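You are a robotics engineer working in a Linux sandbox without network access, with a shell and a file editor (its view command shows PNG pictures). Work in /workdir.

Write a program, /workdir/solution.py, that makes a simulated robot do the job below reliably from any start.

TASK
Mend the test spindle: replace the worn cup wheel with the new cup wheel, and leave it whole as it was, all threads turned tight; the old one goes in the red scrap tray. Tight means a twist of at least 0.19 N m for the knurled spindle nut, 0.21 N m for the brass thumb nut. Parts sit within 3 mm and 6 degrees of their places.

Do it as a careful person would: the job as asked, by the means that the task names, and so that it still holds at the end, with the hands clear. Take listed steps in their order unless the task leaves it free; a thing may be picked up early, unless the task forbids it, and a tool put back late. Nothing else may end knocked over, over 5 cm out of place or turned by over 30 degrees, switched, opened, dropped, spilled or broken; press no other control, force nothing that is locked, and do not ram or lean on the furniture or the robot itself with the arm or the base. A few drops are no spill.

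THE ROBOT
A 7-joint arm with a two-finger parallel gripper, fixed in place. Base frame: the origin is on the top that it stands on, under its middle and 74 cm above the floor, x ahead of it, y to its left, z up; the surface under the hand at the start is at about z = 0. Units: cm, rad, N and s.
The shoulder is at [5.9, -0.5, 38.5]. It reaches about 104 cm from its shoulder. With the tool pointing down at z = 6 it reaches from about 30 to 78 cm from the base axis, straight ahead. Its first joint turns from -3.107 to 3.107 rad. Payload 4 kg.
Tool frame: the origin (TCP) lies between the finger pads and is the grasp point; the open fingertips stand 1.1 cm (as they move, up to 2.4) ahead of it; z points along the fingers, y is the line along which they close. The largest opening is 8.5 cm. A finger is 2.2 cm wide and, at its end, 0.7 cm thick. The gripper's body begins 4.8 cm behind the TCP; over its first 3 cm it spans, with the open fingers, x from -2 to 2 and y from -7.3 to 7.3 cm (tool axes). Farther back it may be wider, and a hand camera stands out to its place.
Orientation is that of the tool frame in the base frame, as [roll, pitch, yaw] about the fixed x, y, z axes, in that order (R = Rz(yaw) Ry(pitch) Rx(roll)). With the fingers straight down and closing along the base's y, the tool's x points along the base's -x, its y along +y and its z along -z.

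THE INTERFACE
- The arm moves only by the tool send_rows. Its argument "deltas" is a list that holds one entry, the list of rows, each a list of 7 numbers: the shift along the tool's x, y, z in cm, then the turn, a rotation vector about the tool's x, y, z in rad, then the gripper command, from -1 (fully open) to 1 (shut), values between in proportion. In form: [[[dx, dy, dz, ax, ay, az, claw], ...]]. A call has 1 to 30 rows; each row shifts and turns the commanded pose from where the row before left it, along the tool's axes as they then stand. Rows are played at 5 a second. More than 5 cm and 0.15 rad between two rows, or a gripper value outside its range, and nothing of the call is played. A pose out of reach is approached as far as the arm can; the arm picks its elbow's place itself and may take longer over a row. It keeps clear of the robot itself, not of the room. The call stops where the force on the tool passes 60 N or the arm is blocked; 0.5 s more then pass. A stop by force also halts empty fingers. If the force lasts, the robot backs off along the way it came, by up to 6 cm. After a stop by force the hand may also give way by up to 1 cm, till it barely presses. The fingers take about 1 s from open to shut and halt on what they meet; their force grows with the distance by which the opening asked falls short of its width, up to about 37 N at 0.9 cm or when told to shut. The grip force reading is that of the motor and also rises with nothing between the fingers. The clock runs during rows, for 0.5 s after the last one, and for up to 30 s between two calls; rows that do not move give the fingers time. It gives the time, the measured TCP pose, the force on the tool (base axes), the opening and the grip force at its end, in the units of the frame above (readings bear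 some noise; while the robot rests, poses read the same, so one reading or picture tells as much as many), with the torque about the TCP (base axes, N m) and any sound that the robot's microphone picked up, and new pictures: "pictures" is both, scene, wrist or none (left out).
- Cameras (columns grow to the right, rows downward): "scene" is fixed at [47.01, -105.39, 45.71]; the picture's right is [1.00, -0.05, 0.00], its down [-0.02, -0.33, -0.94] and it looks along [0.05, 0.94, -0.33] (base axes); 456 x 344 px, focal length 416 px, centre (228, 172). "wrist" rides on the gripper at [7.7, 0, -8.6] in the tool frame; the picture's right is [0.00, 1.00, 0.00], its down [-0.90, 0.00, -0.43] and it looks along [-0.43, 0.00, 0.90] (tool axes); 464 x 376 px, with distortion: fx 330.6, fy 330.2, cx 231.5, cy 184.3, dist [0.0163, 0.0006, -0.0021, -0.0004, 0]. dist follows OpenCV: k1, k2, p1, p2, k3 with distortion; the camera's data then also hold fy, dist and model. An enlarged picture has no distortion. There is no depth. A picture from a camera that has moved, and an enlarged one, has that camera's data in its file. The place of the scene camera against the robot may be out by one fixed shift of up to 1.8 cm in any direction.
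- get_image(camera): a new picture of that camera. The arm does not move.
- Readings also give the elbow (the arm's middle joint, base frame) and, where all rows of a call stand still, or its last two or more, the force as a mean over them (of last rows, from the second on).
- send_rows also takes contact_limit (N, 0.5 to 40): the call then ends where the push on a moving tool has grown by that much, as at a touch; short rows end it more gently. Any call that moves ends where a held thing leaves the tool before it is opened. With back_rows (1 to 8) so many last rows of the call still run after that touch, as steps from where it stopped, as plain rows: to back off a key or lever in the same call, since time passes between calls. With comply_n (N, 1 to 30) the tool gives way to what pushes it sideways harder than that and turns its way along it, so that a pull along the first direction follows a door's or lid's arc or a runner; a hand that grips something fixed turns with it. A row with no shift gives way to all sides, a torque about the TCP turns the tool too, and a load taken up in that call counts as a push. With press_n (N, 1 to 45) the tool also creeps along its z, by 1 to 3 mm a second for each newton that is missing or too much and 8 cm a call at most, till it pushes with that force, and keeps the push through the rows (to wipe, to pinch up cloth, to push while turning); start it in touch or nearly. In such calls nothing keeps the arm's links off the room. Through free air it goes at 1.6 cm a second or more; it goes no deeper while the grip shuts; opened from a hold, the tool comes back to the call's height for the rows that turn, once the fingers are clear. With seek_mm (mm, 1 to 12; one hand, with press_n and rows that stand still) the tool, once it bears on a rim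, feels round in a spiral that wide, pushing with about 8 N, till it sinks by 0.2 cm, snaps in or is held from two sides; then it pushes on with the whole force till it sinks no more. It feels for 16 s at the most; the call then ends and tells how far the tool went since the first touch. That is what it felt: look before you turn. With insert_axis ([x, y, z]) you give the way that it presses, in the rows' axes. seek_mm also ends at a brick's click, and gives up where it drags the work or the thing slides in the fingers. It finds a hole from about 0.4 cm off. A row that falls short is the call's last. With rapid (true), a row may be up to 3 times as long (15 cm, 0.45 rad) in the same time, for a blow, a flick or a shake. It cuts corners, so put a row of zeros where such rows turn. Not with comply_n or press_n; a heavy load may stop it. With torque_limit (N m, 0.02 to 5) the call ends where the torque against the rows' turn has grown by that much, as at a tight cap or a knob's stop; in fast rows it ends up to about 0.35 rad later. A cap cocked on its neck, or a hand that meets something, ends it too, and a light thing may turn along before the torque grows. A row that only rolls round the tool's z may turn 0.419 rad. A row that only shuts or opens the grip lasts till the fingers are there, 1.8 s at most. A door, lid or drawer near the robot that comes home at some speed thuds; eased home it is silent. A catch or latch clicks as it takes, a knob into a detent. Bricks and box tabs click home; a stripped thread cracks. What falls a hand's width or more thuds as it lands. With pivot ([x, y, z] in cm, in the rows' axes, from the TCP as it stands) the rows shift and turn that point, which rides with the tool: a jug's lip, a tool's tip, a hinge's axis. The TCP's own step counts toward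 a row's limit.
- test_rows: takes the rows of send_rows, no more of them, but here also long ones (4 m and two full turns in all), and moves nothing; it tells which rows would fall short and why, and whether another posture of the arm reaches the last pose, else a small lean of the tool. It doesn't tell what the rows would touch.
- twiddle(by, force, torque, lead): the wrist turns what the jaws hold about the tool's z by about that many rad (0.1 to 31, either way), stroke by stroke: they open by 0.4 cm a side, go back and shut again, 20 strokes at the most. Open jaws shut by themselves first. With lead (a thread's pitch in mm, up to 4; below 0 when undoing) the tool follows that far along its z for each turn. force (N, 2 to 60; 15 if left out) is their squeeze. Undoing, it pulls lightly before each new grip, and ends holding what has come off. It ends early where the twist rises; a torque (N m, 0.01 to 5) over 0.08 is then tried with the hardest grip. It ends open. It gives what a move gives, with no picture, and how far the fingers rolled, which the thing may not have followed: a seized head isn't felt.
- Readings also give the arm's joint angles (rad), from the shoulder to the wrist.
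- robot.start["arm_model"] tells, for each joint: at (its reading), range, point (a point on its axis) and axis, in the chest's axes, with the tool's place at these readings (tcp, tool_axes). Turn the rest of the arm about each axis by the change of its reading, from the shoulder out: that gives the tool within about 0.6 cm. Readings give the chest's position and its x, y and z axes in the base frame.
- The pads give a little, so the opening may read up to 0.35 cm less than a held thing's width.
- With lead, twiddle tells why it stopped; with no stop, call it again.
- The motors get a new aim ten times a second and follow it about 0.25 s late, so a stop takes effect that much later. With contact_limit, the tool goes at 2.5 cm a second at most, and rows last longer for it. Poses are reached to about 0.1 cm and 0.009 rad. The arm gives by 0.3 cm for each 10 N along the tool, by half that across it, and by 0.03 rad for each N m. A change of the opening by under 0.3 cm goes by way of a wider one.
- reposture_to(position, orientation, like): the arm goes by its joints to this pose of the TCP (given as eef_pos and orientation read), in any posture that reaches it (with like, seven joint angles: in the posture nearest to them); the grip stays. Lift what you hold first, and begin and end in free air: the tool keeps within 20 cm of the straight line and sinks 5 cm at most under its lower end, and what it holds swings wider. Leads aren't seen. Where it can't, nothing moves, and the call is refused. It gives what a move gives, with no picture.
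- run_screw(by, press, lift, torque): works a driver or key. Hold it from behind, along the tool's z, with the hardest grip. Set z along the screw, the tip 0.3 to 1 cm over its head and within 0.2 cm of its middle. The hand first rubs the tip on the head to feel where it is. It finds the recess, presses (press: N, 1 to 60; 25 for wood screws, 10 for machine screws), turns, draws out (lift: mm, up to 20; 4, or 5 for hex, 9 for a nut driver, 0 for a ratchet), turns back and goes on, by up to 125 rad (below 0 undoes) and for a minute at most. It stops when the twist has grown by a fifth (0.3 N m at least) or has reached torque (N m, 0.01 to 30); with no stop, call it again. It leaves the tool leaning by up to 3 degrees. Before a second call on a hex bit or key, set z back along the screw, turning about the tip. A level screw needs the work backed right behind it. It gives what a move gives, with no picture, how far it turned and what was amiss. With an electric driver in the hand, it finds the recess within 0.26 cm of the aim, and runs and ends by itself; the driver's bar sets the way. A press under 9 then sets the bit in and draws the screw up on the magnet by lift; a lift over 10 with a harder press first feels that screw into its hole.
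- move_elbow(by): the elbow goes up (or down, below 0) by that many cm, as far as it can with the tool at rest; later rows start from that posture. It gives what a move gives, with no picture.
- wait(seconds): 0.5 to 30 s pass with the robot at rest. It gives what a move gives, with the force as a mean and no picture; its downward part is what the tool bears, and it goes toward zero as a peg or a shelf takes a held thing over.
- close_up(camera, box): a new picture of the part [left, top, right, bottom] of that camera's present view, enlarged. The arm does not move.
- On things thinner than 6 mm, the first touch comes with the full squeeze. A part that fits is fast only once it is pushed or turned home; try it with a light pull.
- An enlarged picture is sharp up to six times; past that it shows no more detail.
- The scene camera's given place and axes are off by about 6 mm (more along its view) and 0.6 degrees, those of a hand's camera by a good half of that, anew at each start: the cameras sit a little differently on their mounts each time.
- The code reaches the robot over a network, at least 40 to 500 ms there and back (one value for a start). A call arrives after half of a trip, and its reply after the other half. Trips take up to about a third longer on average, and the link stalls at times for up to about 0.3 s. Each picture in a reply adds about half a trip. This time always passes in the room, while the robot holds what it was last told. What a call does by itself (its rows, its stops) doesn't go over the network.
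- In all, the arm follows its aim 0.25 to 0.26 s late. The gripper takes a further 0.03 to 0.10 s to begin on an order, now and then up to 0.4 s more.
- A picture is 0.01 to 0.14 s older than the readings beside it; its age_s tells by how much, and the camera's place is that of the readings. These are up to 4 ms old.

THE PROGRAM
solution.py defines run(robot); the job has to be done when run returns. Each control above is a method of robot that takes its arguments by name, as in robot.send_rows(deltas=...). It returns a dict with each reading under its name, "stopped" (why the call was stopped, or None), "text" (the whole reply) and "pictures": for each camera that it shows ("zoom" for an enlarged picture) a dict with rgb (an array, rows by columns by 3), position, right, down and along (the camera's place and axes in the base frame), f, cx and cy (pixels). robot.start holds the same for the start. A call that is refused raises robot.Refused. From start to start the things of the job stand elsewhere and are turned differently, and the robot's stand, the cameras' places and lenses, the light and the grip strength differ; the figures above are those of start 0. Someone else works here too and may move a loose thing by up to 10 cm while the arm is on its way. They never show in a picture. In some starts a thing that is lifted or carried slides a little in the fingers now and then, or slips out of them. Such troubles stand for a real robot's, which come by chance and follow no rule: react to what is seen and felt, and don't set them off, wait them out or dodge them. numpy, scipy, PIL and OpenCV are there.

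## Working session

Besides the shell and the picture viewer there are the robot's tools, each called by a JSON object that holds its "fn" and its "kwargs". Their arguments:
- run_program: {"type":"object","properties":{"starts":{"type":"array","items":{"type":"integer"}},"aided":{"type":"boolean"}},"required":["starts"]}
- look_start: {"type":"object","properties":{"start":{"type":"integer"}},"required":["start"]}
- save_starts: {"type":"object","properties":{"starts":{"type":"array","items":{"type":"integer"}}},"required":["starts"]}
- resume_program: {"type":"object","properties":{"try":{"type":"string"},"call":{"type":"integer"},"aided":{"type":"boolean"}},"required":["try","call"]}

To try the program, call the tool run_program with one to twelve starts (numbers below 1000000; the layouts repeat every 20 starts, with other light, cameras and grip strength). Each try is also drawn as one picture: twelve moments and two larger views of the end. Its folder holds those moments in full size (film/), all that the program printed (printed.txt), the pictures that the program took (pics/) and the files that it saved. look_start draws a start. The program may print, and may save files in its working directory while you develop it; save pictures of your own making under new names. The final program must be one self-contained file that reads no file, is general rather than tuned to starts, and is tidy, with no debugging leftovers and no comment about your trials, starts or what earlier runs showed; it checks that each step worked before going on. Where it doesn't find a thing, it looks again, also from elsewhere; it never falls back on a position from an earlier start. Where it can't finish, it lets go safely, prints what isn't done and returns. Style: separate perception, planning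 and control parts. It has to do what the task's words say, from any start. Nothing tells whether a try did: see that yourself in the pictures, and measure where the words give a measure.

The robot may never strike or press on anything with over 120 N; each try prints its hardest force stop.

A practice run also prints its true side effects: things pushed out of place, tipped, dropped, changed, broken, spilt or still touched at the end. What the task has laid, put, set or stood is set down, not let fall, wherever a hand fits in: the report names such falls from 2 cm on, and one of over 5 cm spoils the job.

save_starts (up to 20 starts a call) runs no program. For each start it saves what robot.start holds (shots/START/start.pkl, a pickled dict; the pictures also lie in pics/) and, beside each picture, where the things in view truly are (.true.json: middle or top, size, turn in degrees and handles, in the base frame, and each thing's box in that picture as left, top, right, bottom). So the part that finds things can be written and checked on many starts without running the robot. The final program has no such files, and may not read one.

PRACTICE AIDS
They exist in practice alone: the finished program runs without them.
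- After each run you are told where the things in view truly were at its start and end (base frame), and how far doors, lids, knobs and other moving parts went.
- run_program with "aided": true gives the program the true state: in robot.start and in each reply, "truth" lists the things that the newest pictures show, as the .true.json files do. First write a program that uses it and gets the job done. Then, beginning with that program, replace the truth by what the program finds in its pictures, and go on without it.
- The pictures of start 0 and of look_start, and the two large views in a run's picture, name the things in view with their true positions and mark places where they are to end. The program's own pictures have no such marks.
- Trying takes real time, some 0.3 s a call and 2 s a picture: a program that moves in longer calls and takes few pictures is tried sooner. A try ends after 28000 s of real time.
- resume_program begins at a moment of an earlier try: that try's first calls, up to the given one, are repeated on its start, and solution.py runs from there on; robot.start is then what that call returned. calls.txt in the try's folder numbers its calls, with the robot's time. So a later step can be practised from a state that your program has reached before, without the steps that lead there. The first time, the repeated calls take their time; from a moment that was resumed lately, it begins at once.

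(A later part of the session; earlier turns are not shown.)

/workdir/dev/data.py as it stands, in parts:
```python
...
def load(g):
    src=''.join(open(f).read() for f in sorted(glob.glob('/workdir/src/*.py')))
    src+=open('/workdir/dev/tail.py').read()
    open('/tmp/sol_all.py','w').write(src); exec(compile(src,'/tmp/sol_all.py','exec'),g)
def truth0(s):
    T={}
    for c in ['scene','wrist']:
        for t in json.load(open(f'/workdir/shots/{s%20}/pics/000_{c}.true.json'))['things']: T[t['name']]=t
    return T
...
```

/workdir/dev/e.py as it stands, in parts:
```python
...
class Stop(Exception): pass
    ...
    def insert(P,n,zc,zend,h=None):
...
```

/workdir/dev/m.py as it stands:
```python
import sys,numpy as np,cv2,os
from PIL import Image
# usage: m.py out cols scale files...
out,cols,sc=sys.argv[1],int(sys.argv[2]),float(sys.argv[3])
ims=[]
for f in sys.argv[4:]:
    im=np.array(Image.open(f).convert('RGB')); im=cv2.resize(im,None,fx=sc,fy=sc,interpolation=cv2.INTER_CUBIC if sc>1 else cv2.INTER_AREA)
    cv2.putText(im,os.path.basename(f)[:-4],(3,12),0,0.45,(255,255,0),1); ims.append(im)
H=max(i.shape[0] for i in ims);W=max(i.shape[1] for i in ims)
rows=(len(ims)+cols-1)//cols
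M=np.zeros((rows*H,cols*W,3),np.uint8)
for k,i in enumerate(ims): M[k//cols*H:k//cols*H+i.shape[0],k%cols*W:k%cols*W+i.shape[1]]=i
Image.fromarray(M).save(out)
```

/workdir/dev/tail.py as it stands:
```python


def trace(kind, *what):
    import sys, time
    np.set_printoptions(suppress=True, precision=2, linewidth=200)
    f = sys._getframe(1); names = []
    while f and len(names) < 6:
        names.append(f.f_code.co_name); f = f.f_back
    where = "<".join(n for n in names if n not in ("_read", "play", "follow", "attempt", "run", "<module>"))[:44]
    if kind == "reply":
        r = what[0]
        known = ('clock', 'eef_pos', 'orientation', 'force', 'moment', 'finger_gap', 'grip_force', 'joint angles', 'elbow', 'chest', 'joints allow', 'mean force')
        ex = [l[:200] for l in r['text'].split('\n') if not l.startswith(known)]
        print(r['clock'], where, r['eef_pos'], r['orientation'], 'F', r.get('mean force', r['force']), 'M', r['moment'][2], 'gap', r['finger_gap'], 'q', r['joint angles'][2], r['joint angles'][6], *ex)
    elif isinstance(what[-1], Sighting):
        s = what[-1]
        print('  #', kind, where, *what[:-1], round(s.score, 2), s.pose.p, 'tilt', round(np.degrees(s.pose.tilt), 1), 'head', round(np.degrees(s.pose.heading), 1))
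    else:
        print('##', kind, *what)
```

{"fn": "run_program", "kwargs": {"starts": [22,23,24,25,26,27,28,29,30,31,32,34]}}

```text
start 22: the program ran to its end; ended at 955 s after 423 calls; force stops 0; side effects: none; picture: runs/014_start22/film.png
truly, at the start (base frame, cm): new cup wheel middle [75.2, 31.2, 2.0], turned -159.0 degrees; wheel flange middle [48.0, 26.9, 8.5], turned 180.0 degrees; wheel hood middle [48.0, 25.4, 10.5], turned 180.0 degrees; knurled spindle nut middle [48.0, 26.9, 10.9], turned 180.0 degrees; brass thumb nut middle [39.8, 26.9, 13.9], turned 180.0 degrees; worn cup wheel middle [48.0, 26.9, 8.0], turned 180.0 degrees; scrap top [12.0, 25.4, 0.4], turned 180.0 degrees; spindle leaflet middle [57.2, -3.3, 13.3], turned -163.0 degrees
truly, at the end (base frame, cm): new cup wheel middle [48.0, 27.0, 8.0], turned -67.0 degrees; wheel flange middle [48.0, 27.0, 8.5], turned -164.0 degrees; wheel hood middle [48.0, 25.4, 10.5], turned 180.0 degrees; knurled spindle nut middle [48.0, 26.9, 10.9], turned 24.0 degrees; brass thumb nut middle [39.8, 26.9, 13.9], turned 2.0 degrees; worn cup wheel middle [12.1, 25.2, 2.4], turned 120.0 degrees; scrap top [12.0, 25.4, 0.4], turned 180.0 degrees; spindle leaflet middle [57.2, -3.3, 13.3], turned -163.0 degrees

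start 23: the program ran to its end; ended at 934 s after 445 calls; force stops 0; side effects: none; picture: runs/014_start23/film.png
truly, at the start (base frame, cm): new cup wheel middle [78.1, -17.9, 2.0], turned 69.0 degrees; wheel flange middle [48.0, -23.1, 8.5], turned 180.0 degrees; wheel hood middle [48.0, -24.6, 10.5], turned 180.0 degrees; knurled spindle nut middle [48.0, -23.1, 10.9], turned 180.0 degrees; brass thumb nut middle [39.8, -23.1, 13.9], turned 180.0 degrees; worn cup wheel middle [48.0, -23.1, 8.0], turned 180.0 degrees; scrap top [12.0, -24.6, 0.4], turned 180.0 degrees
truly, at the end (base frame, cm): new cup wheel middle [48.1, -23.1, 8.0], turned -53.0 degrees; wheel hood middle [47.9, -24.6, 10.5], turned 180.0 degrees; knurled spindle nut middle [48.0, -23.1, 10.9], turned 22.0 degrees; brass thumb nut middle [39.8, -23.1, 13.9], turned -19.0 degrees; worn cup wheel middle [11.9, -24.3, 2.4], turned 74.0 degrees; spindle leaflet middle [37.1, -56.1, 13.3], turned 176.0 degrees

start 24: the program ran to its end; ended at 450 s after 205 calls; force stops 0; side effects: none; picture: runs/014_start24/film.png
truly, at the start (base frame, cm): new cup wheel middle [72.8, 22.0, 2.0], turned -125.0 degrees; wheel hood middle [48.0, 25.4, 10.5], turned 180.0 degrees; knurled spindle nut middle [48.0, 26.9, 10.9], turned 180.0 degrees; brass thumb nut middle [39.8, 26.9, 13.9], turned 180.0 degrees; worn cup wheel middle [48.0, 26.9, 8.0], turned 180.0 degrees; scrap top [12.0, 25.4, 0.4], turned 180.0 degrees; spindle leaflet middle [53.0, -1.9, 13.3], turned -178.0 degrees
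truly, at the end (base frame, cm): new cup wheel middle [72.8, 22.0, 2.0], turned -125.0 degrees; wheel flange middle [33.0, 53.5, 1.3], turned -120.0 degrees; wheel hood middle [48.0, 44.5, 5.2], turned -180.0 degrees; knurled spindle nut middle [28.5, 26.0, 1.1], turned 31.0 degrees; brass thumb nut middle [28.0, 35.1, 0.9], turned 37.0 degrees; worn cup wheel middle [-6.2, 30.8, 2.0], turned -133.0 degrees; scrap top [12.0, 25.4, 0.4], turned 180.0 degrees; red scrap tray middle [12.0, 25.4, 1.5], turned 180.0 degrees

start 25: the program ran to its end; ended at 1071 s after 461 calls; force stops 0; side effects: none; picture: runs/014_start25/film.png
truly, at the start (base frame, cm): new cup wheel middle [73.4, -34.2, 2.0], turned 53.0 degrees; wheel flange middle [53.0, -23.1, 8.5], turned 180.0 degrees; wheel hood middle [53.0, -24.6, 10.5], turned 180.0 degrees; knurled spindle nut middle [53.0, -23.1, 10.9], turned 180.0 degrees; brass thumb nut middle [44.8, -23.1, 13.9], turned 180.0 degrees; worn cup wheel middle [53.0, -23.1, 8.0], turned 180.0 degrees; welded test plate middle [27.0, -2.1, 0.7], turned -176.0 degrees
truly, at the end (base frame, cm): new cup wheel middle [53.0, -23.0, 8.0], turned -26.0 degrees; wheel flange middle [53.0, -23.1, 8.5], turned 122.0 degrees; wheel hood middle [53.0, -24.6, 10.5], turned 180.0 degrees; knurled spindle nut middle [53.0, -23.1, 10.9], turned -97.0 degrees; brass thumb nut middle [44.8, -23.1, 13.9], turned -7.0 degrees; worn cup wheel middle [17.1, -24.5, 2.4], turned 78.0 degrees; scrap top [17.0, -24.6, 0.4], turned 180.0 degrees

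start 26: the program ran to its end; ended at 955 s after 441 calls; force stops 0; side effects: none; picture: runs/014_start26/film.png
truly, at the start (base frame, cm): new cup wheel middle [79.2, -21.7, 2.0], turned 45.0 degrees; wheel flange middle [48.0, -23.1, 8.5], turned 180.0 degrees; wheel hood middle [48.0, -24.6, 10.5], turned -180.0 degrees; knurled spindle nut middle [48.0, -23.1, 10.9], turned 180.0 degrees; brass thumb nut middle [39.8, -23.1, 13.9], turned 180.0 degrees; worn cup wheel middle [48.0, -23.1, 8.0], turned 180.0 degrees; scrap top [12.0, -24.6, 0.4], turned 180.0 degrees; spindle leaflet middle [34.3, -58.3, 13.3], turned -176.0 degrees
truly, at the end (base frame, cm): new cup wheel middle [48.0, -23.0, 8.0], turned -16.0 degrees; wheel flange middle [48.0, -23.1, 8.5], turned 153.0 degrees; wheel hood middle [48.0, -24.7, 10.5], turned -180.0 degrees; knurled spindle nut middle [48.0, -23.1, 10.9], turned 23.0 degrees; brass thumb nut middle [39.8, -23.1, 13.9], turned -19.0 degrees; worn cup wheel middle [11.6, -24.5, 2.4], turned 75.0 degrees

start 27: the program ran to its end; ended at 259 s after 121 calls; force stops 0; side effects: ts hood on the floor; picture: runs/014_start27/film.png
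truly, at the start (base frame, cm): new cup wheel middle [72.0, 24.8, 2.0], turned -37.0 degrees; wheel flange middle [48.0, 26.9, 8.5], turned 180.0 degrees; wheel hood middle [48.0, 25.4, 10.5], turned 180.0 degrees; knurled spindle nut middle [48.0, 26.9, 10.9], turned 180.0 degrees; brass thumb nut middle [39.8, 26.9, 13.9], turned 180.0 degrees; worn cup wheel middle [48.0, 26.9, 8.0], turned 180.0 degrees; scrap top [12.0, 25.4, 0.4], turned 180.0 degrees; welded test plate middle [22.0, 47.9, 0.7], turned -176.0 degrees; red scrap tray middle [12.0, 25.4, 1.5], turned 180.0 degrees
truly, at the end (base frame, cm): new cup wheel middle [72.0, 24.8, 2.0], turned -37.0 degrees; wheel flange middle [48.0, 26.9, 8.5], turned 180.0 degrees; knurled spindle nut middle [48.0, 26.9, 10.9], turned 180.0 degrees; brass thumb nut middle [28.0, 35.1, 0.9], turned 39.0 degrees; worn cup wheel middle [48.0, 26.9, 8.0], turned 180.0 degrees; scrap top [12.0, 25.4, 0.4], turned 180.0 degrees

start 28: the program ran to its end; ended at 986 s after 432 calls; force stops 0; side effects: none; picture: runs/014_start28/film.png
truly, at the start (base frame, cm): new cup wheel middle [20.5, 28.9, 2.0], turned 58.0 degrees; wheel flange middle [39.0, -6.3, 8.5], turned -45.0 degrees; wheel hood middle [40.0, -5.2, 10.5], turned -45.0 degrees; knurled spindle nut middle [39.0, -6.3, 10.9], turned -45.0 degrees; brass thumb nut middle [44.8, -12.1, 13.9], turned -45.0 degrees; worn cup wheel middle [39.0, -6.3, 8.0], turned -45.0 degrees; scrap top [65.5, -30.7, 0.4], turned -45.0 degrees; welded test plate middle [42.5, -39.5, 0.7], turned -41.0 degrees
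truly, at the end (base frame, cm): new cup wheel middle [39.0, -6.3, 8.0], turned -108.0 degrees; wheel hood middle [40.1, -5.2, 10.5], turned -45.0 degrees; knurled spindle nut middle [39.0, -6.3, 10.9], turned 145.0 degrees; brass thumb nut middle [44.8, -12.1, 13.9], turned 120.0 degrees; worn cup wheel middle [65.5, -30.8, 2.4], turned -75.0 degrees

start 29: the program ran to its end; ended at 873 s after 436 calls; force stops 0; side effects: none; picture: runs/014_start29/film.png
truly, at the start (base frame, cm): new cup wheel middle [71.3, -18.1, 2.0], turned -100.0 degrees; wheel flange middle [48.0, -23.1, 8.5], turned 180.0 degrees; wheel hood middle [48.0, -24.6, 10.5], turned 180.0 degrees; brass thumb nut middle [39.8, -23.1, 13.9], turned 180.0 degrees; worn cup wheel middle [48.0, -23.1, 8.0], turned 180.0 degrees; scrap top [12.0, -24.6, 0.4], turned 180.0 degrees
truly, at the end (base frame, cm): new cup wheel middle [47.9, -23.1, 8.0], turned -101.0 degrees; wheel flange middle [47.9, -23.1, 8.5], turned 152.0 degrees; wheel hood middle [47.9, -24.6, 10.5], turned -180.0 degrees; brass thumb nut middle [39.8, -23.1, 13.9], turned -18.0 degrees; worn cup wheel middle [11.8, -24.6, 2.4], turned 60.0 degrees; spindle leaflet middle [47.5, -55.9, 13.3], turned -173.0 degrees

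start 30: the program ran to its end; ended at 1057 s after 482 calls; force stops 0; side effects: none; picture: runs/014_start30/film.png
truly, at the start (base frame, cm): new cup wheel middle [78.1, -25.3, 2.0], turned 6.0 degrees; wheel hood middle [53.0, -24.6, 10.5], turned -180.0 degrees; brass thumb nut middle [44.8, -23.1, 13.9], turned 180.0 degrees; worn cup wheel middle [53.0, -23.1, 8.0], turned 180.0 degrees; scrap top [17.0, -24.6, 0.4], turned 180.0 degrees
truly, at the end (base frame, cm): new cup wheel middle [53.0, -23.2, 8.0], turned -15.0 degrees; wheel flange middle [53.0, -23.0, 8.5], turned 167.0 degrees; wheel hood middle [53.0, -24.6, 10.5], turned -180.0 degrees; brass thumb nut middle [44.8, -23.1, 13.9], turned -7.0 degrees; worn cup wheel middle [17.1, -24.5, 2.4], turned 74.0 degrees; scrap top [17.0, -24.6, 0.4], turned 180.0 degrees

start 31: the program ran to its end; ended at 1051 s after 494 calls; force stops 0; side effects: none; picture: runs/014_start31/film.png
truly, at the start (base frame, cm): new cup wheel middle [81.4, 18.4, 2.0], turned 81.0 degrees; wheel flange middle [53.0, 21.9, 8.5], turned 180.0 degrees; wheel hood middle [53.0, 20.4, 10.5], turned 180.0 degrees; knurled spindle nut middle [53.0, 21.9, 10.9], turned 180.0 degrees; brass thumb nut middle [44.8, 21.9, 13.9], turned 180.0 degrees; worn cup wheel middle [53.0, 21.9, 8.0], turned 180.0 degrees; scrap top [17.0, 20.4, 0.4], turned 180.0 degrees
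truly, at the end (base frame, cm): new cup wheel middle [53.1, 21.9, 8.0], turned 50.0 degrees; wheel flange middle [53.0, 21.9, 8.5], turned -105.0 degrees; wheel hood middle [53.0, 20.3, 10.5], turned 180.0 degrees; knurled spindle nut middle [53.0, 21.9, 10.9], turned -106.0 degrees; brass thumb nut middle [44.8, 21.9, 13.9], turned -3.0 degrees; worn cup wheel middle [16.8, 20.3, 2.4], turned -61.0 degrees; spindle leaflet middle [48.9, -10.7, 13.3], turned -179.0 degrees

start 32: the program ran to its end; ended at 944 s after 455 calls; force stops 0; side effects: none; picture: runs/014_start32/film.png
truly, at the start (base frame, cm): new cup wheel middle [19.8, 24.9, 2.0], turned 101.0 degrees; wheel hood middle [42.0, 24.6, 10.5], turned 0.0 degrees; brass thumb nut middle [50.2, 23.1, 13.9], turned 0.0 degrees; worn cup wheel middle [42.0, 23.1, 8.0], turned 0.0 degrees; scrap top [78.0, 24.6, 0.4], turned 0.0 degrees; spindle leaflet middle [36.3, 56.8, 13.3], turned 3.0 degrees
truly, at the end (base frame, cm): new cup wheel middle [42.1, 23.1, 8.0], turned -18.0 degrees; wheel hood middle [42.0, 24.6, 10.5], turned 0.0 degrees; brass thumb nut middle [50.2, 23.1, 13.9], turned 34.0 degrees; worn cup wheel middle [77.7, 24.5, 2.4], turned -105.0 degrees; spindle leaflet middle [36.3, 56.8, 13.3], turned 3.0 degrees

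start 34: the program ran to its end; ended at 998 s after 456 calls; force stops 0; side effects: none; picture: runs/014_start34/film.png
truly, at the start (base frame, cm): new cup wheel middle [36.4, -5.5, 2.0], turned -43.0 degrees; wheel hood middle [47.6, 11.8, 10.5], turned 45.0 degrees; knurled spindle nut middle [48.7, 10.7, 10.9], turned 45.0 degrees; brass thumb nut middle [54.5, 16.5, 13.9], turned 45.0 degrees; worn cup wheel middle [48.7, 10.7, 8.0], turned 45.0 degrees; scrap top [73.1, 37.2, 0.4], turned 45.0 degrees; spindle leaflet middle [32.7, 27.3, 13.3], turned 37.0 degrees
truly, at the end (base frame, cm): new cup wheel middle [48.7, 10.7, 8.0], turned 58.0 degrees; wheel hood middle [47.7, 11.7, 10.5], turned 45.0 degrees; knurled spindle nut middle [48.7, 10.7, 10.9], turned -109.0 degrees; brass thumb nut middle [54.5, 16.5, 13.9], turned 79.0 degrees; worn cup wheel middle [72.1, 36.7, 2.4], turned -120.0 degrees; scrap top [73.1, 37.2, 0.4], turned 45.0 degrees; spindle leaflet middle [32.7, 27.3, 13.3], turned 37.0 degrees
```

```bash
cd /workdir; grep -E "Trying|Stopped|Error|heard" runs/014_*/printed.txt | cut -c1-260; grep -A40 "step take off the wheel hood" runs/014_start27/printed.txt | cut -c1-250; grep -A60 "step lay the worn" runs/014_start24/printed.txt | cut -c1-250
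```

```text
runs/014_start24/printed.txt:Trying again: the worn cup wheel does not lie in the fingers as it should.
runs/014_start24/printed.txt:Stopped: it found no way there; nothing moved. Not done: lay the worn cup wheel in the scrap tray; fit the new cup wheel; fit the wheel flange; fit the knurled spindle nut; fit the wheel hood; fit the brass thumb nut; check the spi
runs/014_start25/printed.txt:Trying again: the new cup wheel slipped out of the fingers.
runs/014_start25/printed.txt:Trying again: the wheel hood slipped out of the fingers.
runs/014_start26/printed.txt:Trying again: the new cup wheel needs a squarer grip.
runs/014_start27/printed.txt:211.2 move<travel<set_down [48.03, 46.14, 26.78] [-3.14, 0.061, 1.576] F [0.02, 0.57, 0.01] M 0.0 gap 0.0 q -0.55 0.501 heard: thud, thud, thud stopped in row 15: the held thing left the tool; the commanded pose is now the measured
runs/014_start27/printed.txt:Trying again: the wheel hood slipped out of the fingers.
runs/014_start27/printed.txt:Stopped: the wheel hood is nowhere to be seen. Not done: take off the wheel hood; take off the knurled spindle nut; take off the wheel flange; lay the worn cup wheel in the scrap tray; fit the new cup wheel; fit the wheel flange; f
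runs/014_start29/printed.txt:Trying again: the new cup wheel slipped out of the fingers.
runs/014_start30/printed.txt:Trying again: the new cup wheel needs a squarer grip.
runs/014_start30/printed.txt:Trying again: the new cup wheel needs a squarer grip.
runs/014_start30/printed.txt:Trying again: the new cup wheel needs a squarer grip.
runs/014_start30/printed.txt:Trying again: the new cup wheel needs a squarer grip.
runs/014_start30/printed.txt:Trying again: the new cup wheel slipped out of the fingers.
runs/014_start31/printed.txt:Trying again: the scrap tray was not where it had been seen.
runs/014_start31/printed.txt:Trying again: the scrap tray was not where it had been seen.
runs/014_start31/printed.txt:Trying again: the new cup wheel needs a squarer grip.
runs/014_start32/printed.txt:369.8 move<travel<set_down [61.39, 24.0, 19.39] [-3.137, 0.003, 0.422] F [0.46, 0.19, 0.34] M -0.02 gap 0.01 q -0.281 -0.136 heard: thud stopped in row 29: the held thing left the tool; the commanded pose is now the measured one
runs/014_start32/printed.txt:Trying again: the knurled spindle nut slipped out of the fingers.
runs/014_start34/printed.txt:Trying again: a move ended early (out of reach).
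runs/014_start34/printed.txt:Trying again: a move ended early (out of reach).
runs/014_start34/printed.txt:Trying again: a move ended early (out of reach).
runs/014_start34/printed.txt:Trying again: a move ended early (out of reach).
runs/014_start34/printed.txt:Trying again: a move ended early (out of reach).
runs/014_start34/printed.txt:Trying again: a move ended early (out of reach).
runs/014_start34/printed.txt:Trying again: a move ended early (out of reach).
runs/014_start34/printed.txt:Trying again: a move ended early (out of reach).
runs/014_start34/printed.txt:Stopped: it went amiss too often. Not done: check the spindle and clear the hand.
## step take off the wheel hood
199.0 move<travel<reach_for [48.1, 26.71, 20.46] [3.139, -0.002, 1.569] F [0.06, -0.28, 0.4] M 0.0 gap 4.31 q -0.618 0.588
200.0 set_gap<reach_for<pick<take_off [48.09, 26.72, 20.47] [3.139, -0.002, 1.569] F [-0.22, -0.3, 0.02] M -0.01 gap 3.91 q -0.616 0.588
  # confirm confirm<reach_for<pick<take_off wheel hood 0.9 [48.   27.24  5.34] tilt 2.6 head -179.8
201.6 move<reach_for<pick [48.02, 26.89, 18.94] [-3.142, 0.002, 1.574] F [0.09, 0.35, -0.23] M 0.01 gap 3.91 q -0.602 0.578
203.5 probe<reach_for<pick [47.93, 26.98, 15.72] [-3.142, 0.002, 1.576] F [-0.2, 0.3, 0.0] M -0.06 gap 3.91 q -0.569 0.548
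204.9 set_gap<close_on<pick<take_off [47.92, 26.94, 15.73] [-3.142, 0.002, 1.574] F [0.91, -0.47, 0.26] M -0.09 gap 2.4 q -0.567 0.548
  # confirm confirm<check_grip<take_hold<pick<take_off wheel hood 0.81 [47.92 27.36  5.4 ] tilt 3.4 head -179.7
207.2 probe<pick<take_off [47.99, 26.9, 18.16] [-3.142, 0.0, 1.576] F [-0.1, 0.2, -3.1] M -0.01 gap 2.4 q -0.592 0.572
211.2 move<travel<set_down [48.03, 46.14, 26.78] [-3.14, 0.061, 1.576] F [0.02, 0.57, 0.01] M 0.0 gap 0.0 q -0.55 0.501 heard: thud, thud, thud stopped in row 15: the held thing left the tool; the commanded pose is now the measured one
Trying again: the wheel hood slipped out of the fingers.
213.0 back_off<free_hand [48.03, 46.52, 31.67] [-3.14, 0.061, 1.576] F [0.03, -0.21, 0.67] M 0.02 gap 0.0 q -0.546 0.536
214.7 move<travel<reach_for [47.99, 45.99, 31.45] [-3.142, 0.005, 1.576] F [0.07, -0.08, -0.56] M -0.01 gap 0.0 q -0.572 0.527
216.4 set_gap<reach_for<pick<take_off [47.99, 45.99, 31.45] [-3.142, 0.005, 1.576] F [0.16, 0.03, 0.09] M -0.02 gap 3.89 q -0.572 0.527
  # confirm confirm<reach_for<pick<take_off wheel hood 0.07 [46.86 45.99 16.46] tilt 0.9 head -174.6
219.6 move<travel<overlook [45.8, 43.52, 35.96] [3.142, -0.089, 0.827] F [-0.14, 0.25, 0.4] M 0.07 gap 3.89 q -0.442 -0.185
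221.3 set_gap<overlook<search<reach_for [45.81, 43.51, 35.96] [3.142, -0.089, 0.827] F [0.03, 0.1, 0.08] M 0.03 gap 8.53 q -0.442 -0.185
  # spot spot<search<reach_for<pick<take_off wheel hood 0.26 [32.2  37.44  0.  ] tilt 0.0 head -16.0
  # spot spot<search<reach_for<pick<take_off wheel hood 0.26 [32.25 37.4  -0.  ] tilt 0.0 head -12.0
227.1 move<travel<overlook [48.94, 40.47, 35.98] [-3.136, -0.56, 0.756] F [0.27, 0.41, -0.39] M 0.0 gap 8.53 q -0.412 -0.29
  # spot spot<search<reach_for<pick<take_off wheel hood 0.16 [32.81 36.31  0.  ] tilt 0.0 head 4.0
230.3 move<travel<overlook [37.68, 49.83, 35.95] [-3.139, -0.494, 1.003] F [-0.23, 0.34, 0.05] M -0.01 gap 8.53 q -0.478 -0.307
  # spot spot<search<reach_for<pick<take_off wheel hood 0.29 [30.11 37.9   0.  ] tilt 0.0 head 124.3
233.4 move<travel<overlook [29.72, 53.98, 35.85] [3.138, -0.057, 1.155] F [-0.24, 0.21, 0.3] M -0.01 gap 8.53 q -0.531 -0.218
236.5 reposture<overlook<search<reach_for<pick [29.83, 53.97, 36.05] [-3.139, -0.058, 1.157] F [-0.5, 0.1, -0.1] M 0.02 gap 8.53 q 0.356 0.15
  # spot spot<search<reach_for<pick<take_off wheel hood 0.26 [29.12 39.73 -0.  ] tilt 0.0 head 4.0
  # spot spot<search<reach_for<pick<take_off wheel hood 0.23 [29.16 39.72  0.  ] tilt 0.0 head -60.2
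241.2 move<travel<overlook [30.6, 35.93, 35.82] [3.14, -0.002, 0.969] F [0.29, -0.3, 0.18] M -0.02 gap 8.53 q 0.435 0.155
  # spot spot<search<reach_for<pick<take_off wheel hood 0.4 [43.11  9.39 -0.  ] tilt 0.0 head -12.0
  # spot spot<search<reach_for<pick<take_off wheel hood 0.31 [24.8   4.46  0.  ] tilt 0.0 head -168.4
247.2 move<travel<overlook [48.07, 25.87, 36.16] [3.14, 0.002, 0.553] F [0.39, -0.32, -0.22] M -0.01 gap 8.53 q 0.565 0.234
249.4 reposture<overlook<search<reach_for<pick [48.0, 25.96, 35.95] [-3.141, 0.002, 0.555] F [-0.1, -0.5, -0.3] M -0.03 gap 8.53 q 0.04 0.019
  # spot spot<search<reach_for<pick<take_off wheel hood 0.32 [34.37  4.14  0.  ] tilt 0.0 head -176.5
  # spot spot<search<reach_for<pick<take_off wheel hood 0.29 [53.08  8.89  0.  ] tilt 0.0 head 0.0
255.8 move<travel<overlook [56.5, 30.47, 36.01] [3.141, -0.281, 0.546] F [0.29, 0.15, -0.26] M 0.03 gap 8.53 q 0.037 0.026
  # spot spot<search<reach_for<pick<take_off wheel hood 0.28 [33.91 34.38 -0.  ] tilt 0.0 head -12.0
  # spot spot<search<reach_for<pick<take_off wheel hood 0.27 [48.46 10.24  0.  ] tilt 0.0 head 176.5
259.1 back_off<free_hand [55.1, 29.91, 40.76] [3.141, -0.281, 0.546] F [-0.04, -0.16, 0.09] M -0.01 gap 8.53 q 0.037 0.017
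Stopped: the wheel hood is nowhere to be seen. Not done: take off the wheel hood; take off the knurled spindle nut; take off the wheel flange; lay the worn cup wheel in the scrap tray; fit the new cup wheel; fit the wheel flange; fit the knurled spin
                                                                                                                                                                                                                                                          
## step lay the worn cup wheel in the scrap tray
404.9 move<travel<reach_for [44.96, 29.98, 15.68] [3.142, 0.0, 0.792] F [-0.04, -0.96, -0.05] M -0.02 gap 4.12 q -0.37 -0.171
406.4 move<travel<reach_for [44.9, 29.95, 14.56] [3.141, 0.0, 0.784] F [-0.16, 0.02, -0.01] M -0.01 gap 4.12 q -0.358 -0.185
407.6 set_gap<reach_for<pick<scrap [44.9, 29.96, 14.57] [3.141, 0.0, 0.784] F [-0.14, -0.04, -0.07] M 0.0 gap 2.85 q -0.358 -0.185
  # confirm confirm<reach_for<pick<scrap worn cup wheel 0.82 [48.03 26.84  6.02] tilt 0.9 head 180.0
409.2 move<reach_for<pick [44.91, 29.96, 13.1] [3.141, 0.0, 0.784] F [-0.03, 0.1, -0.35] M 0.02 gap 2.8 q -0.344 -0.194
411.1 probe<reach_for<pick [44.99, 29.94, 10.18] [3.141, 0.0, 0.784] F [0.9, 0.6, -1.0] M 0.03 gap 2.8 q -0.318 -0.208
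412.6 set_gap<close_on<pick<scrap [44.98, 29.95, 10.17] [3.141, 0.0, 0.784] F [0.12, -0.02, 0.13] M 0.02 gap 1.34 q -0.318 -0.208
  # confirm confirm<check_grip<take_hold<pick<scrap worn cup wheel 0.65 [48.04 26.85  6.06] tilt 0.7 head 180.0
416.4 probe<pick<scrap [44.87, 29.98, 16.3] [-3.14, 0.002, 0.782] F [-0.7, -0.3, -3.5] M 0.0 gap 1.34 q -0.367 -0.168
420.8 move<travel<scrap [13.82, 33.15, 26.08] [-3.135, 0.002, 1.335] F [-0.75, -0.46, -3.96] M -0.02 gap 1.34 q -0.667 -0.304
  # confirm confirm<scrap scrap tray 0.64 [12.16 24.98  0.  ] tilt 0.0 head -2.5
  # confirm confirm<check_grip<scrap worn cup wheel 0.76 [17.99 32.13 21.94] tilt 0.6 head -148.4
425.6 move<travel<set_down [14.05, 29.9, 9.22] [-3.101, -0.019, -0.291] F [9.86, 9.81, -2.02] M 0.66 gap 1.41 q 0.026 -1.667
427.6 move<travel<set_down [13.29, 28.8, 6.5] [-3.14, -0.005, -0.311] F [-0.04, 0.27, -4.11] M 0.01 gap 1.35 q 0.007 -1.67
  # confirm confirm<check_grip<set_down<scrap worn cup wheel 0.44 [12.6  24.32  2.15] tilt 2.7 head 117.2
Trying again: the worn cup wheel does not lie in the fingers as it should.
432.3 move<travel<set_down [-10.37, 31.11, 8.94] [-3.126, 0.0, 1.517] F [-0.44, -0.19, -4.16] M 0.04 gap 1.33 q -0.265 -1.126
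434.5 move<travel<set_down [-10.37, 31.12, 6.23] [-3.129, -0.003, 1.517] F [-0.03, 0.39, -3.76] M 0.02 gap 1.33 q -0.173 -1.161
  # confirm confirm<check_grip<set_down<park<free_hand worn cup wheel 0.45 [-6.27 30.68  1.78] tilt 5.0 head -138.4
436.1 probe<free_hand [-10.41, 31.17, 5.92] [-3.129, -0.003, 1.517] F [-0.2, -0.6, -4.0] M -0.08 gap 1.33 q -0.164 -1.161 stopped in row 3: the force on the tool changed by as much as was asked; the commanded pose now lies on the row's line, as far a
437.4 set_gap<let_go<free_hand [-10.4, 31.16, 5.91] [-3.129, -0.003, 1.517] F [0.11, 0.32, -0.51] M -0.02 gap 2.75 q -0.164 -1.161
439.3 back_off<free_hand [-10.33, 31.11, 10.9] [-3.128, -0.004, 1.516] F [-0.12, -0.31, 0.38] M -0.02 gap 2.75 q -0.309 -1.094
441.8 move<travel<reach_for [-2.59, 33.37, 10.3] [-3.133, 0.002, 2.17] F [-0.14, 0.0, 0.17] M 0.01 gap 2.75 q -0.475 -0.471
  # confirm confirm<reach_for<pick<scrap worn cup wheel 0.48 [-6.26 30.82  1.23] tilt 1.5 head -138.0
445.9 move<travel<overlook [-6.42, 31.62, 35.91] [3.14, 0.002, 1.946] F [-0.12, -0.3, 0.61] M 0.01 gap 2.75 q -0.953 -0.239
447.7 set_gap<overlook<search<reach_for [-6.41, 31.63, 35.89] [3.14, 0.002, 1.946] F [-0.04, -0.02, 0.01] M 0.01 gap 8.53 q -0.953 -0.239
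450.1 back_off<free_hand [-6.52, 31.64, 40.89] [3.14, 0.002, 1.946] F [0.09, -0.12, 0.53] M 0.01 gap 8.53 q -1.107 -0.23
Stopped: it found no way there; nothing moved. Not done: lay the worn cup wheel in the scrap tray; fit the new cup wheel; fit the wheel flange; fit the knurled spindle nut; fit the wheel hood; fit the brass thumb nut; check the spindle and clear the 
                                                                                                                                                                                                                                                          
```

View /workdir/runs/014_start27/film.png

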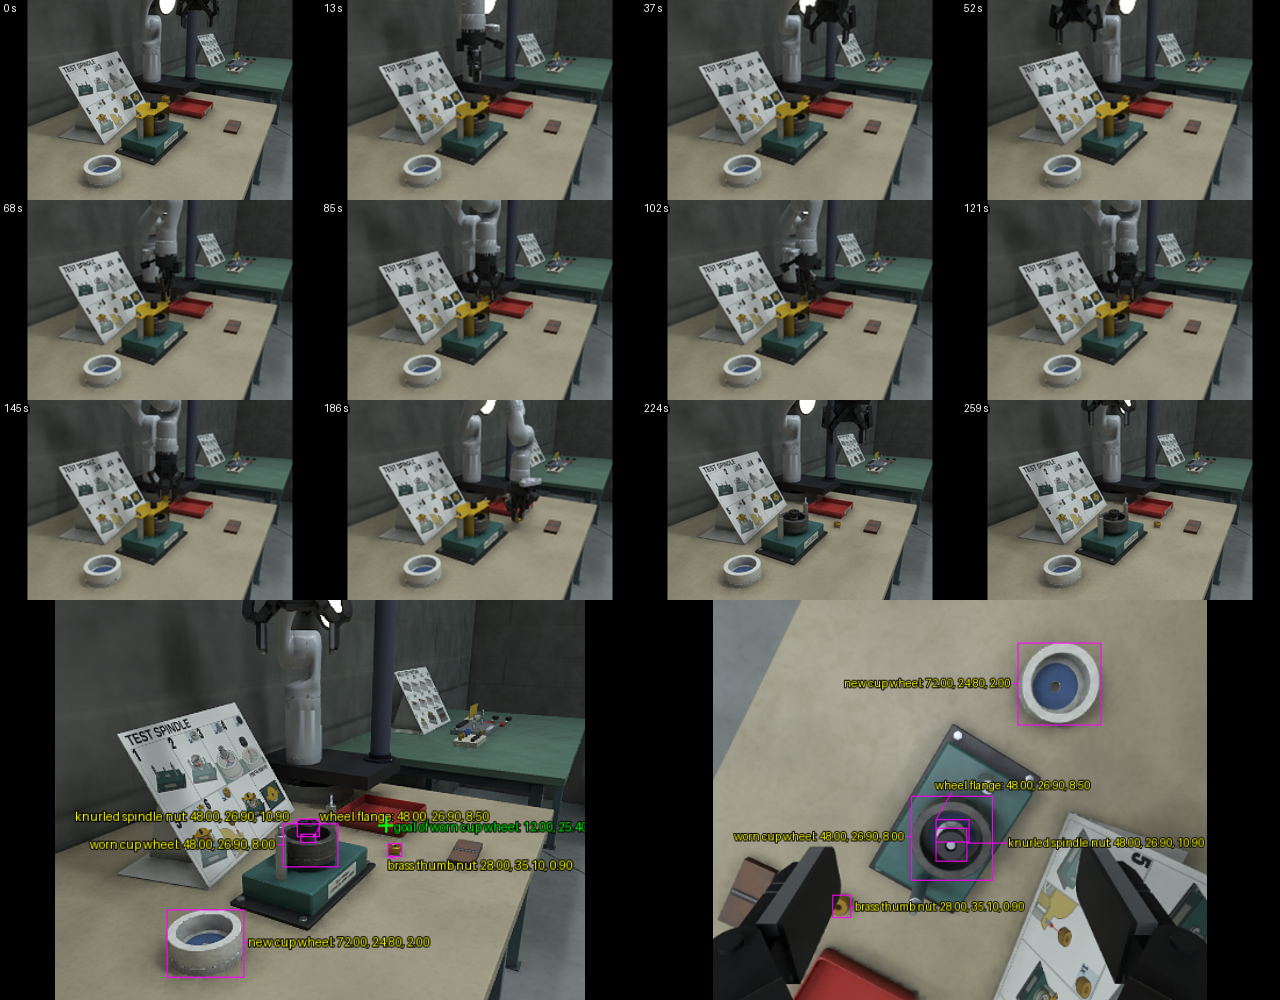

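```bash
cd /workdir && for s in 25 29 32; do echo "=== $s"; grep -B4 -A9 "slipped out" runs/014_start$s/printed.txt | cut -c1-215; done; echo == 34; grep -B6 -A8 "step check" runs/014_start34/printed.txt | cut -c1-400
```

```text
=== 25
513.3 set_gap<close_on<pick<fit [69.73, -32.02, 4.23] [-3.138, 0.002, 1.043] F [-0.47, -0.55, 0.53] M 0.01 gap 1.36 q -0.394 1.403
  # confirm confirm<check_grip<take_hold<pick<fit new cup wheel 0.8 [ 73.56 -34.06   0.07] tilt 0.4 head 0.1
515.5 probe<pick<fit [69.59, -32.02, 5.15] [-3.133, 0.002, 1.046] F [0.1, -1.2, -3.3] M -0.02 gap 1.36 q -0.394 1.407
517.8 move<travel<slip_on [69.22, -31.91, 19.23] [3.129, 0.003, 1.044] F [0.1, -0.6, 2.4] M 0.01 gap 0.0 q -0.44 1.401 stopped in row 7: the held thing left the tool; the commanded pose is now the measured one
Trying again: the new cup wheel slipped out of the fingers.
519.8 back_off<free_hand [68.59, -31.55, 23.91] [3.136, 0.003, 1.046] F [-0.13, 0.4, 0.33] M 0.01 gap 0.0 q -0.438 1.414
526.0 move<travel<reach_for [68.59, -32.27, 23.32] [-3.131, -0.009, -1.902] F [0.22, 0.17, -0.34] M 0.0 gap 0.0 q -0.108 -1.454
527.8 set_gap<reach_for<pick<fit [68.59, -32.27, 23.3] [-3.131, -0.009, -1.902] F [-0.01, -0.1, -0.08] M -0.01 gap 2.78 q -0.108 -1.452
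  # confirm confirm<reach_for<pick<fit new cup wheel 0.05 [ 71.63 -34.76  14.75] tilt 2.2 head 0.0
532.9 move<travel<overlook [58.65, -26.59, 35.86] [3.14, -0.419, -0.468] F [-0.04, -0.24, 0.31] M 0.01 gap 2.78 q -0.483 -0.276
534.9 set_gap<overlook<search<reach_for [58.65, -26.59, 35.87] [-3.142, -0.419, -0.469] F [0.07, -0.08, 0.08] M 0.02 gap 8.5 q -0.483 -0.276
  # spot spot<search<reach_for<pick<fit new cup wheel 0.95 [ 71.82 -33.49   0.  ] tilt 0.0 head 0.0
  # confirm confirm<spot<search<reach_for<pick<fit new cup wheel 0.96 [ 71.67 -33.48   0.  ] tilt 0.0 head 0.0
540.5 move<travel<reach_for [68.56, -30.38, 18.13] [-3.135, 0.003, 0.78] F [-0.02, -0.05, 0.36] M 0.01 gap 8.5 q -0.639 1.051
--
816.6 set_gap<close_on<pick<fit [57.43, -4.04, 10.52] [3.138, 0.004, -1.569] F [0.21, -0.05, 0.8] M 0.01 gap 2.42 q 0.332 -1.173
  # confirm confirm<check_grip<take_hold<pick<fit wheel hood 0.87 [57.43 -4.07  0.08] tilt 0.2 head -179.8
818.8 probe<pick<fit [57.47, -4.04, 11.4] [3.137, 0.004, -1.569] F [0.1, -0.5, -2.8] M 0.02 gap 2.42 q 0.339 -1.176
821.2 move<travel<slip_on [57.24, -3.85, 26.7] [-3.138, -0.005, -1.571] F [0.8, -0.6, 1.5] M 0.0 gap 0.0 q 0.431 -1.267 stopped in row 8: the held thing left the tool; the commanded pose is now the measured one
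Trying again: the wheel hood slipped out of the fingers.
823.2 back_off<free_hand [57.24, -3.83, 31.67] [-3.138, -0.005, -1.571] F [-0.08, 0.13, 0.53] M 0.01 gap 0.0 q 0.449 -1.292
825.2 move<travel<reach_for [57.26, -3.83, 31.17] [-3.134, -0.012, -1.571] F [0.11, -0.06, -0.18] M 0.01 gap 0.0 q 0.449 -1.295
827.0 set_gap<reach_for<pick<fit [57.26, -3.83, 31.16] [-3.134, -0.012, -1.571] F [0.19, 0.04, 0.1] M -0.02 gap 3.89 q 0.449 -1.295
  # confirm confirm<reach_for<pick<fit wheel hood 0.06 [56.97 -4.66 16.47] tilt 1.5 head 179.8
831.8 move<travel<overlook [57.3, -3.95, 36.06] [-3.141, -0.002, -0.077] F [-0.1, 0.12, 0.33] M -0.01 gap 3.89 q 0.093 0.04
833.6 set_gap<overlook<search<reach_for [57.3, -3.95, 36.05] [-3.141, -0.002, -0.077] F [-0.12, 0.04, 0.02] M 0.05 gap 8.53 q 0.093 0.04
  # spot spot<search<reach_for<pick<fit wheel hood 0.86 [56.92  0.42  0.  ] tilt 0.0 head -179.5
  # confirm confirm<spot<search<reach_for<pick<fit wheel hood 0.92 [56.84  0.39  0.  ] tilt 0.0 head 179.5
842.3 move<travel<reach_for [56.65, 0.5, 14.94] [3.142, 0.0, 1.559] F [-0.01, -0.21, -0.47] M -0.02 gap 8.53 q -0.293 1.309
=== 29
433.7 set_gap<close_on<pick<fit [69.12, -21.82, 4.13] [3.14, -0.004, -0.52] F [0.12, -0.15, 0.31] M 0.02 gap 1.32 q -0.073 -0.227
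  # confirm confirm<check_grip<take_hold<pick<fit new cup wheel 0.83 [ 71.26 -18.05   0.06] tilt 0.3 head 0.0
435.1 probe<pick<fit [69.05, -21.81, 5.19] [3.135, -0.003, -0.52] F [-0.2, 0.6, -3.7] M 0.01 gap 1.32 q -0.07 -0.229
437.1 move<travel<slip_on [69.28, -21.84, 19.49] [3.142, -0.009, -0.52] F [-0.1, -0.3, 1.6] M 0.01 gap 0.0 q -0.072 -0.216 stopped in row 7: the held thing left the tool; the commanded pose is now the measured one
Trying again: the new cup wheel slipped out of the fingers.
438.8 back_off<free_hand [69.13, -21.81, 24.23] [3.14, -0.004, -0.52] F [-0.12, 0.02, 0.12] M 0.01 gap 0.0 q -0.07 -0.211
441.5 move<travel<reach_for [70.54, -13.79, 23.76] [-3.14, -0.007, 0.166] F [-0.22, 0.02, 0.27] M 0.01 gap 0.0 q -0.194 0.305
442.9 set_gap<reach_for<pick<fit [70.54, -13.79, 23.75] [-3.14, -0.007, 0.175] F [-0.13, 0.01, 0.0] M -0.02 gap 2.81 q -0.195 0.312
  # confirm confirm<reach_for<pick<fit new cup wheel 0.15 [ 72.19 -18.17  15.3 ] tilt 0.7 head 0.0
445.7 move<travel<overlook [62.91, -15.68, 35.84] [3.142, -0.239, -0.271] F [-0.15, 0.04, 0.27] M -0.02 gap 2.81 q -0.122 -0.054
447.5 set_gap<overlook<search<reach_for [62.9, -15.71, 35.84] [3.142, -0.239, -0.271] F [0.14, 0.05, 0.03] M 0.03 gap 8.46 q -0.122 -0.054
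  # spot spot<search<reach_for<pick<fit new cup wheel 0.95 [ 70.38 -20.2    0.  ] tilt 0.0 head 0.0
  # confirm confirm<spot<search<reach_for<pick<fit new cup wheel 0.97 [ 70.25 -20.16   0.  ] tilt 0.0 head 0.0
451.8 move<travel<reach_for [67.95, -23.95, 12.76] [-3.139, 0.002, -0.518] F [0.32, -0.09, 0.36] M 0.06 gap 8.46 q -0.052 -0.171
=== 32
362.0 probe<unscrew<pick [42.02, 23.09, 14.32] [-3.138, 0.002, -2.728] F [-2.4, 0.1, -1.8] M -0.02 gap 3.48 q -0.988 2.094
  # confirm confirm<check_grip<take_hold<unscrew<pick<ta knurled spindle nut 0.92 [42.05 23.06 11.36] tilt 0.1 head -0.0
363.4 probe<pick<take_off [41.97, 23.11, 15.26] [-3.138, 0.005, -2.728] F [-0.5, -0.5, -0.3] M 0.0 gap 3.48 q -1.004 2.105
369.8 move<travel<set_down [61.39, 24.0, 19.39] [-3.137, 0.003, 0.422] F [0.46, 0.19, 0.34] M -0.02 gap 0.01 q -0.281 -0.136 heard: thud stopped in row 29: the held thing left the tool; the commanded pose is now the
Trying again: the knurled spindle nut slipped out of the fingers.
371.7 back_off<free_hand [61.33, 24.04, 24.44] [-3.136, 0.004, 0.424] F [-0.15, -0.07, 0.09] M 0.02 gap 0.01 q -0.288 -0.122
373.4 move<travel<reach_for [61.24, 24.09, 23.88] [-3.138, 0.002, 0.541] F [-0.21, -0.01, -0.08] M 0.01 gap 0.01 q -0.312 -0.023
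375.1 set_gap<reach_for<pick<take_off [61.24, 24.1, 23.87] [-3.138, 0.002, 0.541] F [-0.09, -0.09, -0.08] M 0.0 gap 5.09 q -0.312 -0.023
  # confirm confirm<reach_for<pick<take_off knurled spindle nut 0.28 [61.67 24.39 16.62] tilt 1.4 head -179.5
377.9 move<travel<overlook [60.13, 23.52, 36.12] [3.139, -0.037, 0.41] F [-0.31, -0.18, 0.59] M 0.0 gap 5.09 q -0.293 -0.115
379.4 set_gap<overlook<search<reach_for [60.13, 23.52, 36.11] [3.139, -0.037, 0.41] F [-0.15, 0.05, -0.09] M 0.0 gap 8.53 q -0.293 -0.115
  # spot spot<search<reach_for<pick<take_off knurled spindle nut 0.95 [58.15 24.05  0.  ] tilt 0.0 head 0.0
  # confirm confirm<spot<search<reach_for<pick<take_off knurled spindle nut 0.97 [58.2  23.97  0.  ] tilt 0.0 head 0.0
384.1 move<travel<reach_for [58.2, 23.73, 7.42] [-3.138, -0.004, 0.269] F [-0.1, 0.0, -0.31] M -0.01 gap 8.53 q -0.206 -0.332
== 34
964.7 roll<tighten<screw_on<fit [54.58, 16.46, 15.93] [3.136, 0.008, -3.072] F [0.69, -0.54, -0.11] M 0.11 gap 2.72 q 1.094 -2.63
966.9 roll<tighten<screw_on<fit [54.59, 16.46, 15.93] [3.135, 0.009, -3.093] F [-0.45, -0.96, 0.52] M 0.3 gap 2.72 q 1.112 -2.641
968.2 roll<tighten<screw_on<fit [54.58, 16.46, 15.93] [3.136, 0.007, -3.117] F [2.2, -1.06, 2.24] M 0.4 gap 2.72 q 1.115 -2.665
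969.6 set_gap<screw_on<fit [54.5, 16.5, 15.89] [3.136, 0.007, -3.126] F [0.52, -0.05, 0.31] M 0.01 gap 4.38 q 1.117 -2.674
971.6 back_off<fit [54.41, 16.42, 20.94] [3.136, 0.007, -3.126] F [0.09, 0.03, 0.28] M 0.0 gap 4.38 q 1.169 -2.724
  # confirm confirm<fit brass thumb nut 0.98 [54.5  16.48 13.  ] tilt 0.9 head 45.0
## step check the spindle and clear the hand
974.8 move<travel<overlook [53.32, 15.08, 21.97] [3.136, 0.0, 2.517] F [-0.4, 0.3, -1.4] M 0.0 gap 4.32 q 2.026 -3.06 out of reach, approached as far as the arm can: row 8 (row 8: joint 6, 7 at its end (1 is at the shoulder); short by 0.4 cm and 0.122 rad)
Trying again: a move ended early (out of reach).
977.5 back_off<free_hand [53.11, 15.02, 26.95] [3.134, -0.002, 2.517] F [-0.29, 0.02, 0.11] M 0.02 gap 4.33 q 2.056 -3.061
979.7 move<travel<overlook [53.11, 15.02, 26.96] [3.134, -0.002, 2.517] F [0.7, -0.2, -0.3] M -0.01 gap 4.33 q 2.056 -3.061 out of reach, approached as far as the arm can: row 3 (row 3: joint 6, 7 at its end (1 is at the shoulder); short by 0.2 cm and 0.14 rad)
Trying again: a move ended early (out of reach).
981.2 back_off<free_hand [53.0, 14.78, 30.63] [3.129, 0.007, 2.526] F [0.0, 0.5, -0.1] M -0.02 gap 4.33 q 2.061 -3.06 out of reach, approached as far as the arm can: row 4 (row 4: joint 6, 7 at its end (1 is at the shoulder); short by 1.3 cm and 0.0 rad)
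982.6 move<travel<overlook [53.0, 14.77, 30.61] [3.129, 0.007, 2.526] F [-0.3, 0.2, 0.4] M -0.03 gap 4.33 q 2.061 -3.06 out of reach, approached as far as the arm can: row 3 (row 3: joint 6, 7 at its end (1 is at the shoulder); short by 0.3 cm and 0.122 rad)
Trying again: a move ended early (out of reach).
```

View /workdir/runs/014_start24/film.png

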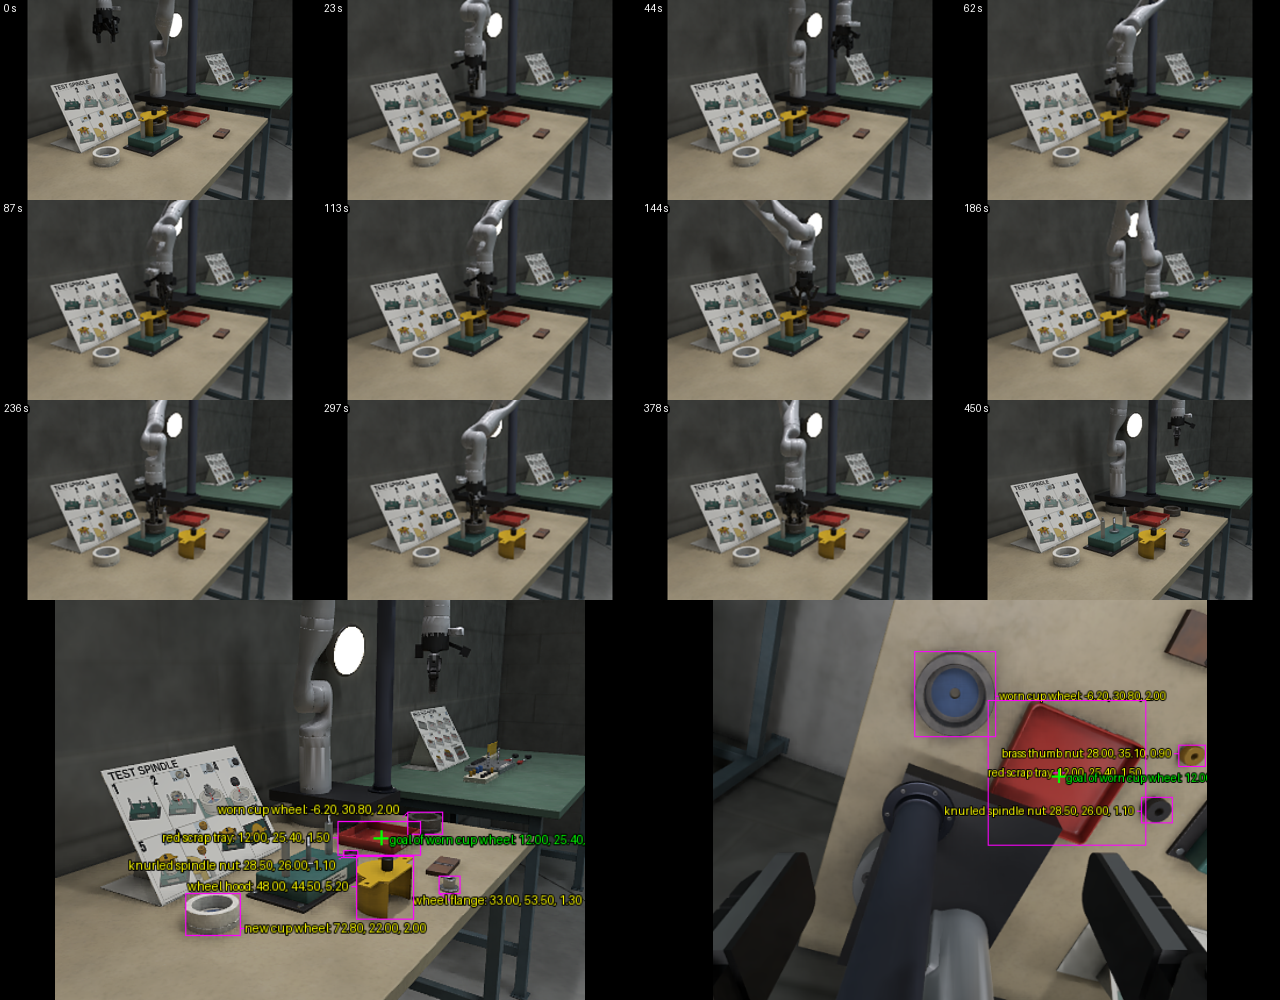

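```bash
cd /workdir && ls runs/014_start24/pics/*.png | tail -14 | xargs -n1 basename | tr '\n' ' '; ls runs/014_start24/pics/*.png | head -18 | xargs -n1 basename | tr '\n' ' '; python - <<'E'
import pickle,numpy as np
for s in range(20):
    d=pickle.load(open(f'shots/{s}/start.pkl','rb'))
    j=np.array(d['arm_model']['point'])+d['chest position']
    import sys; sys.path.insert(0,'dev')
    from data import truth0
    T=truth0(s)
    g=lambda n:[np.round(T[k].get('middle',T[k].get('top')),1).tolist() for k in T if n in k][:1]
    print(s,np.round(j[0],1),np.round(j[1],1),d['chest position'],g('hood'),g('scrap'),g('new'),np.round(d['pictures']['scene']['position']))
d=pickle.load(open(f'shots/0/start.pkl','rb')); print(d['arm_model']); print(d['text'])
E
```

```text
189_zoom.png 194_zoom.png 198_zoom.png 202_zoom.png 207_zoom.png 211_zoom.png 216_zoom.png 220_zoom.png 224_wrist.png 228_zoom.png 229_wrist.png 232_wrist.png 235_wrist.png 240_zoom.png 000_scene.png 000_wrist.png 001_scene.png 004_wrist.png 005_wrist.png 008_wrist.png 010_wrist.png 013_wrist.png 015_zoom.png 018_zoom.png 020_zoom.png 023_wrist.png 024_scene.png 026_wrist.png 027_zoom.png 029_scene.png 032_wrist.png 033_zoom.png Traceback (most recent call last):
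  File "<stdin>", line 9, in <module>
  File "<stdin>", line 8, in <lambda>
    return _wrapfunc(a, 'round', decimals=decimals, out=out)
    return _wrapit(obj, method, *args, **kwds)
    result = getattr(arr, method)(*args, **kwds)
TypeError: unsupported operand type(s) for *: 'NoneType' and 'float'
```

```bash
cd /workdir && python - <<'E'
import pickle,numpy as np,sys
sys.path.insert(0,'dev')
from data import *
for s in range(20):
    d=pickle.load(open(f'shots/{s}/start.pkl','rb'))
    j=np.array(d['arm_model']['point'])+d['chest position']
    T=truth0(s)
    g=lambda n:[np.round(T[k].get('middle') or T[k].get('top'),1).tolist() for k in T if n in k][:1]
    print(s,np.round(j[0],1),np.round(j[1],1),g('hood'),g('scrap'),g('new'),np.round(d['pictures']['scene']['position']))
d=pickle.load(open(f'shots/0/start.pkl','rb')); print(d['arm_model'])
E
F=""; for s in 22 23 24 25 26 27 29 30 31; do F="$F $(ls runs/014_start$s/pics/02[5-9]_wrist.png | head -1)"; done; python dev/m.py dev/a.png 3 1 $F
```

```text
Traceback (most recent call last):
  File "<stdin>", line 9, in <module>
  File "<stdin>", line 8, in <lambda>
TypeError: unsupported operand type(s) for *: 'NoneType' and 'float'
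```

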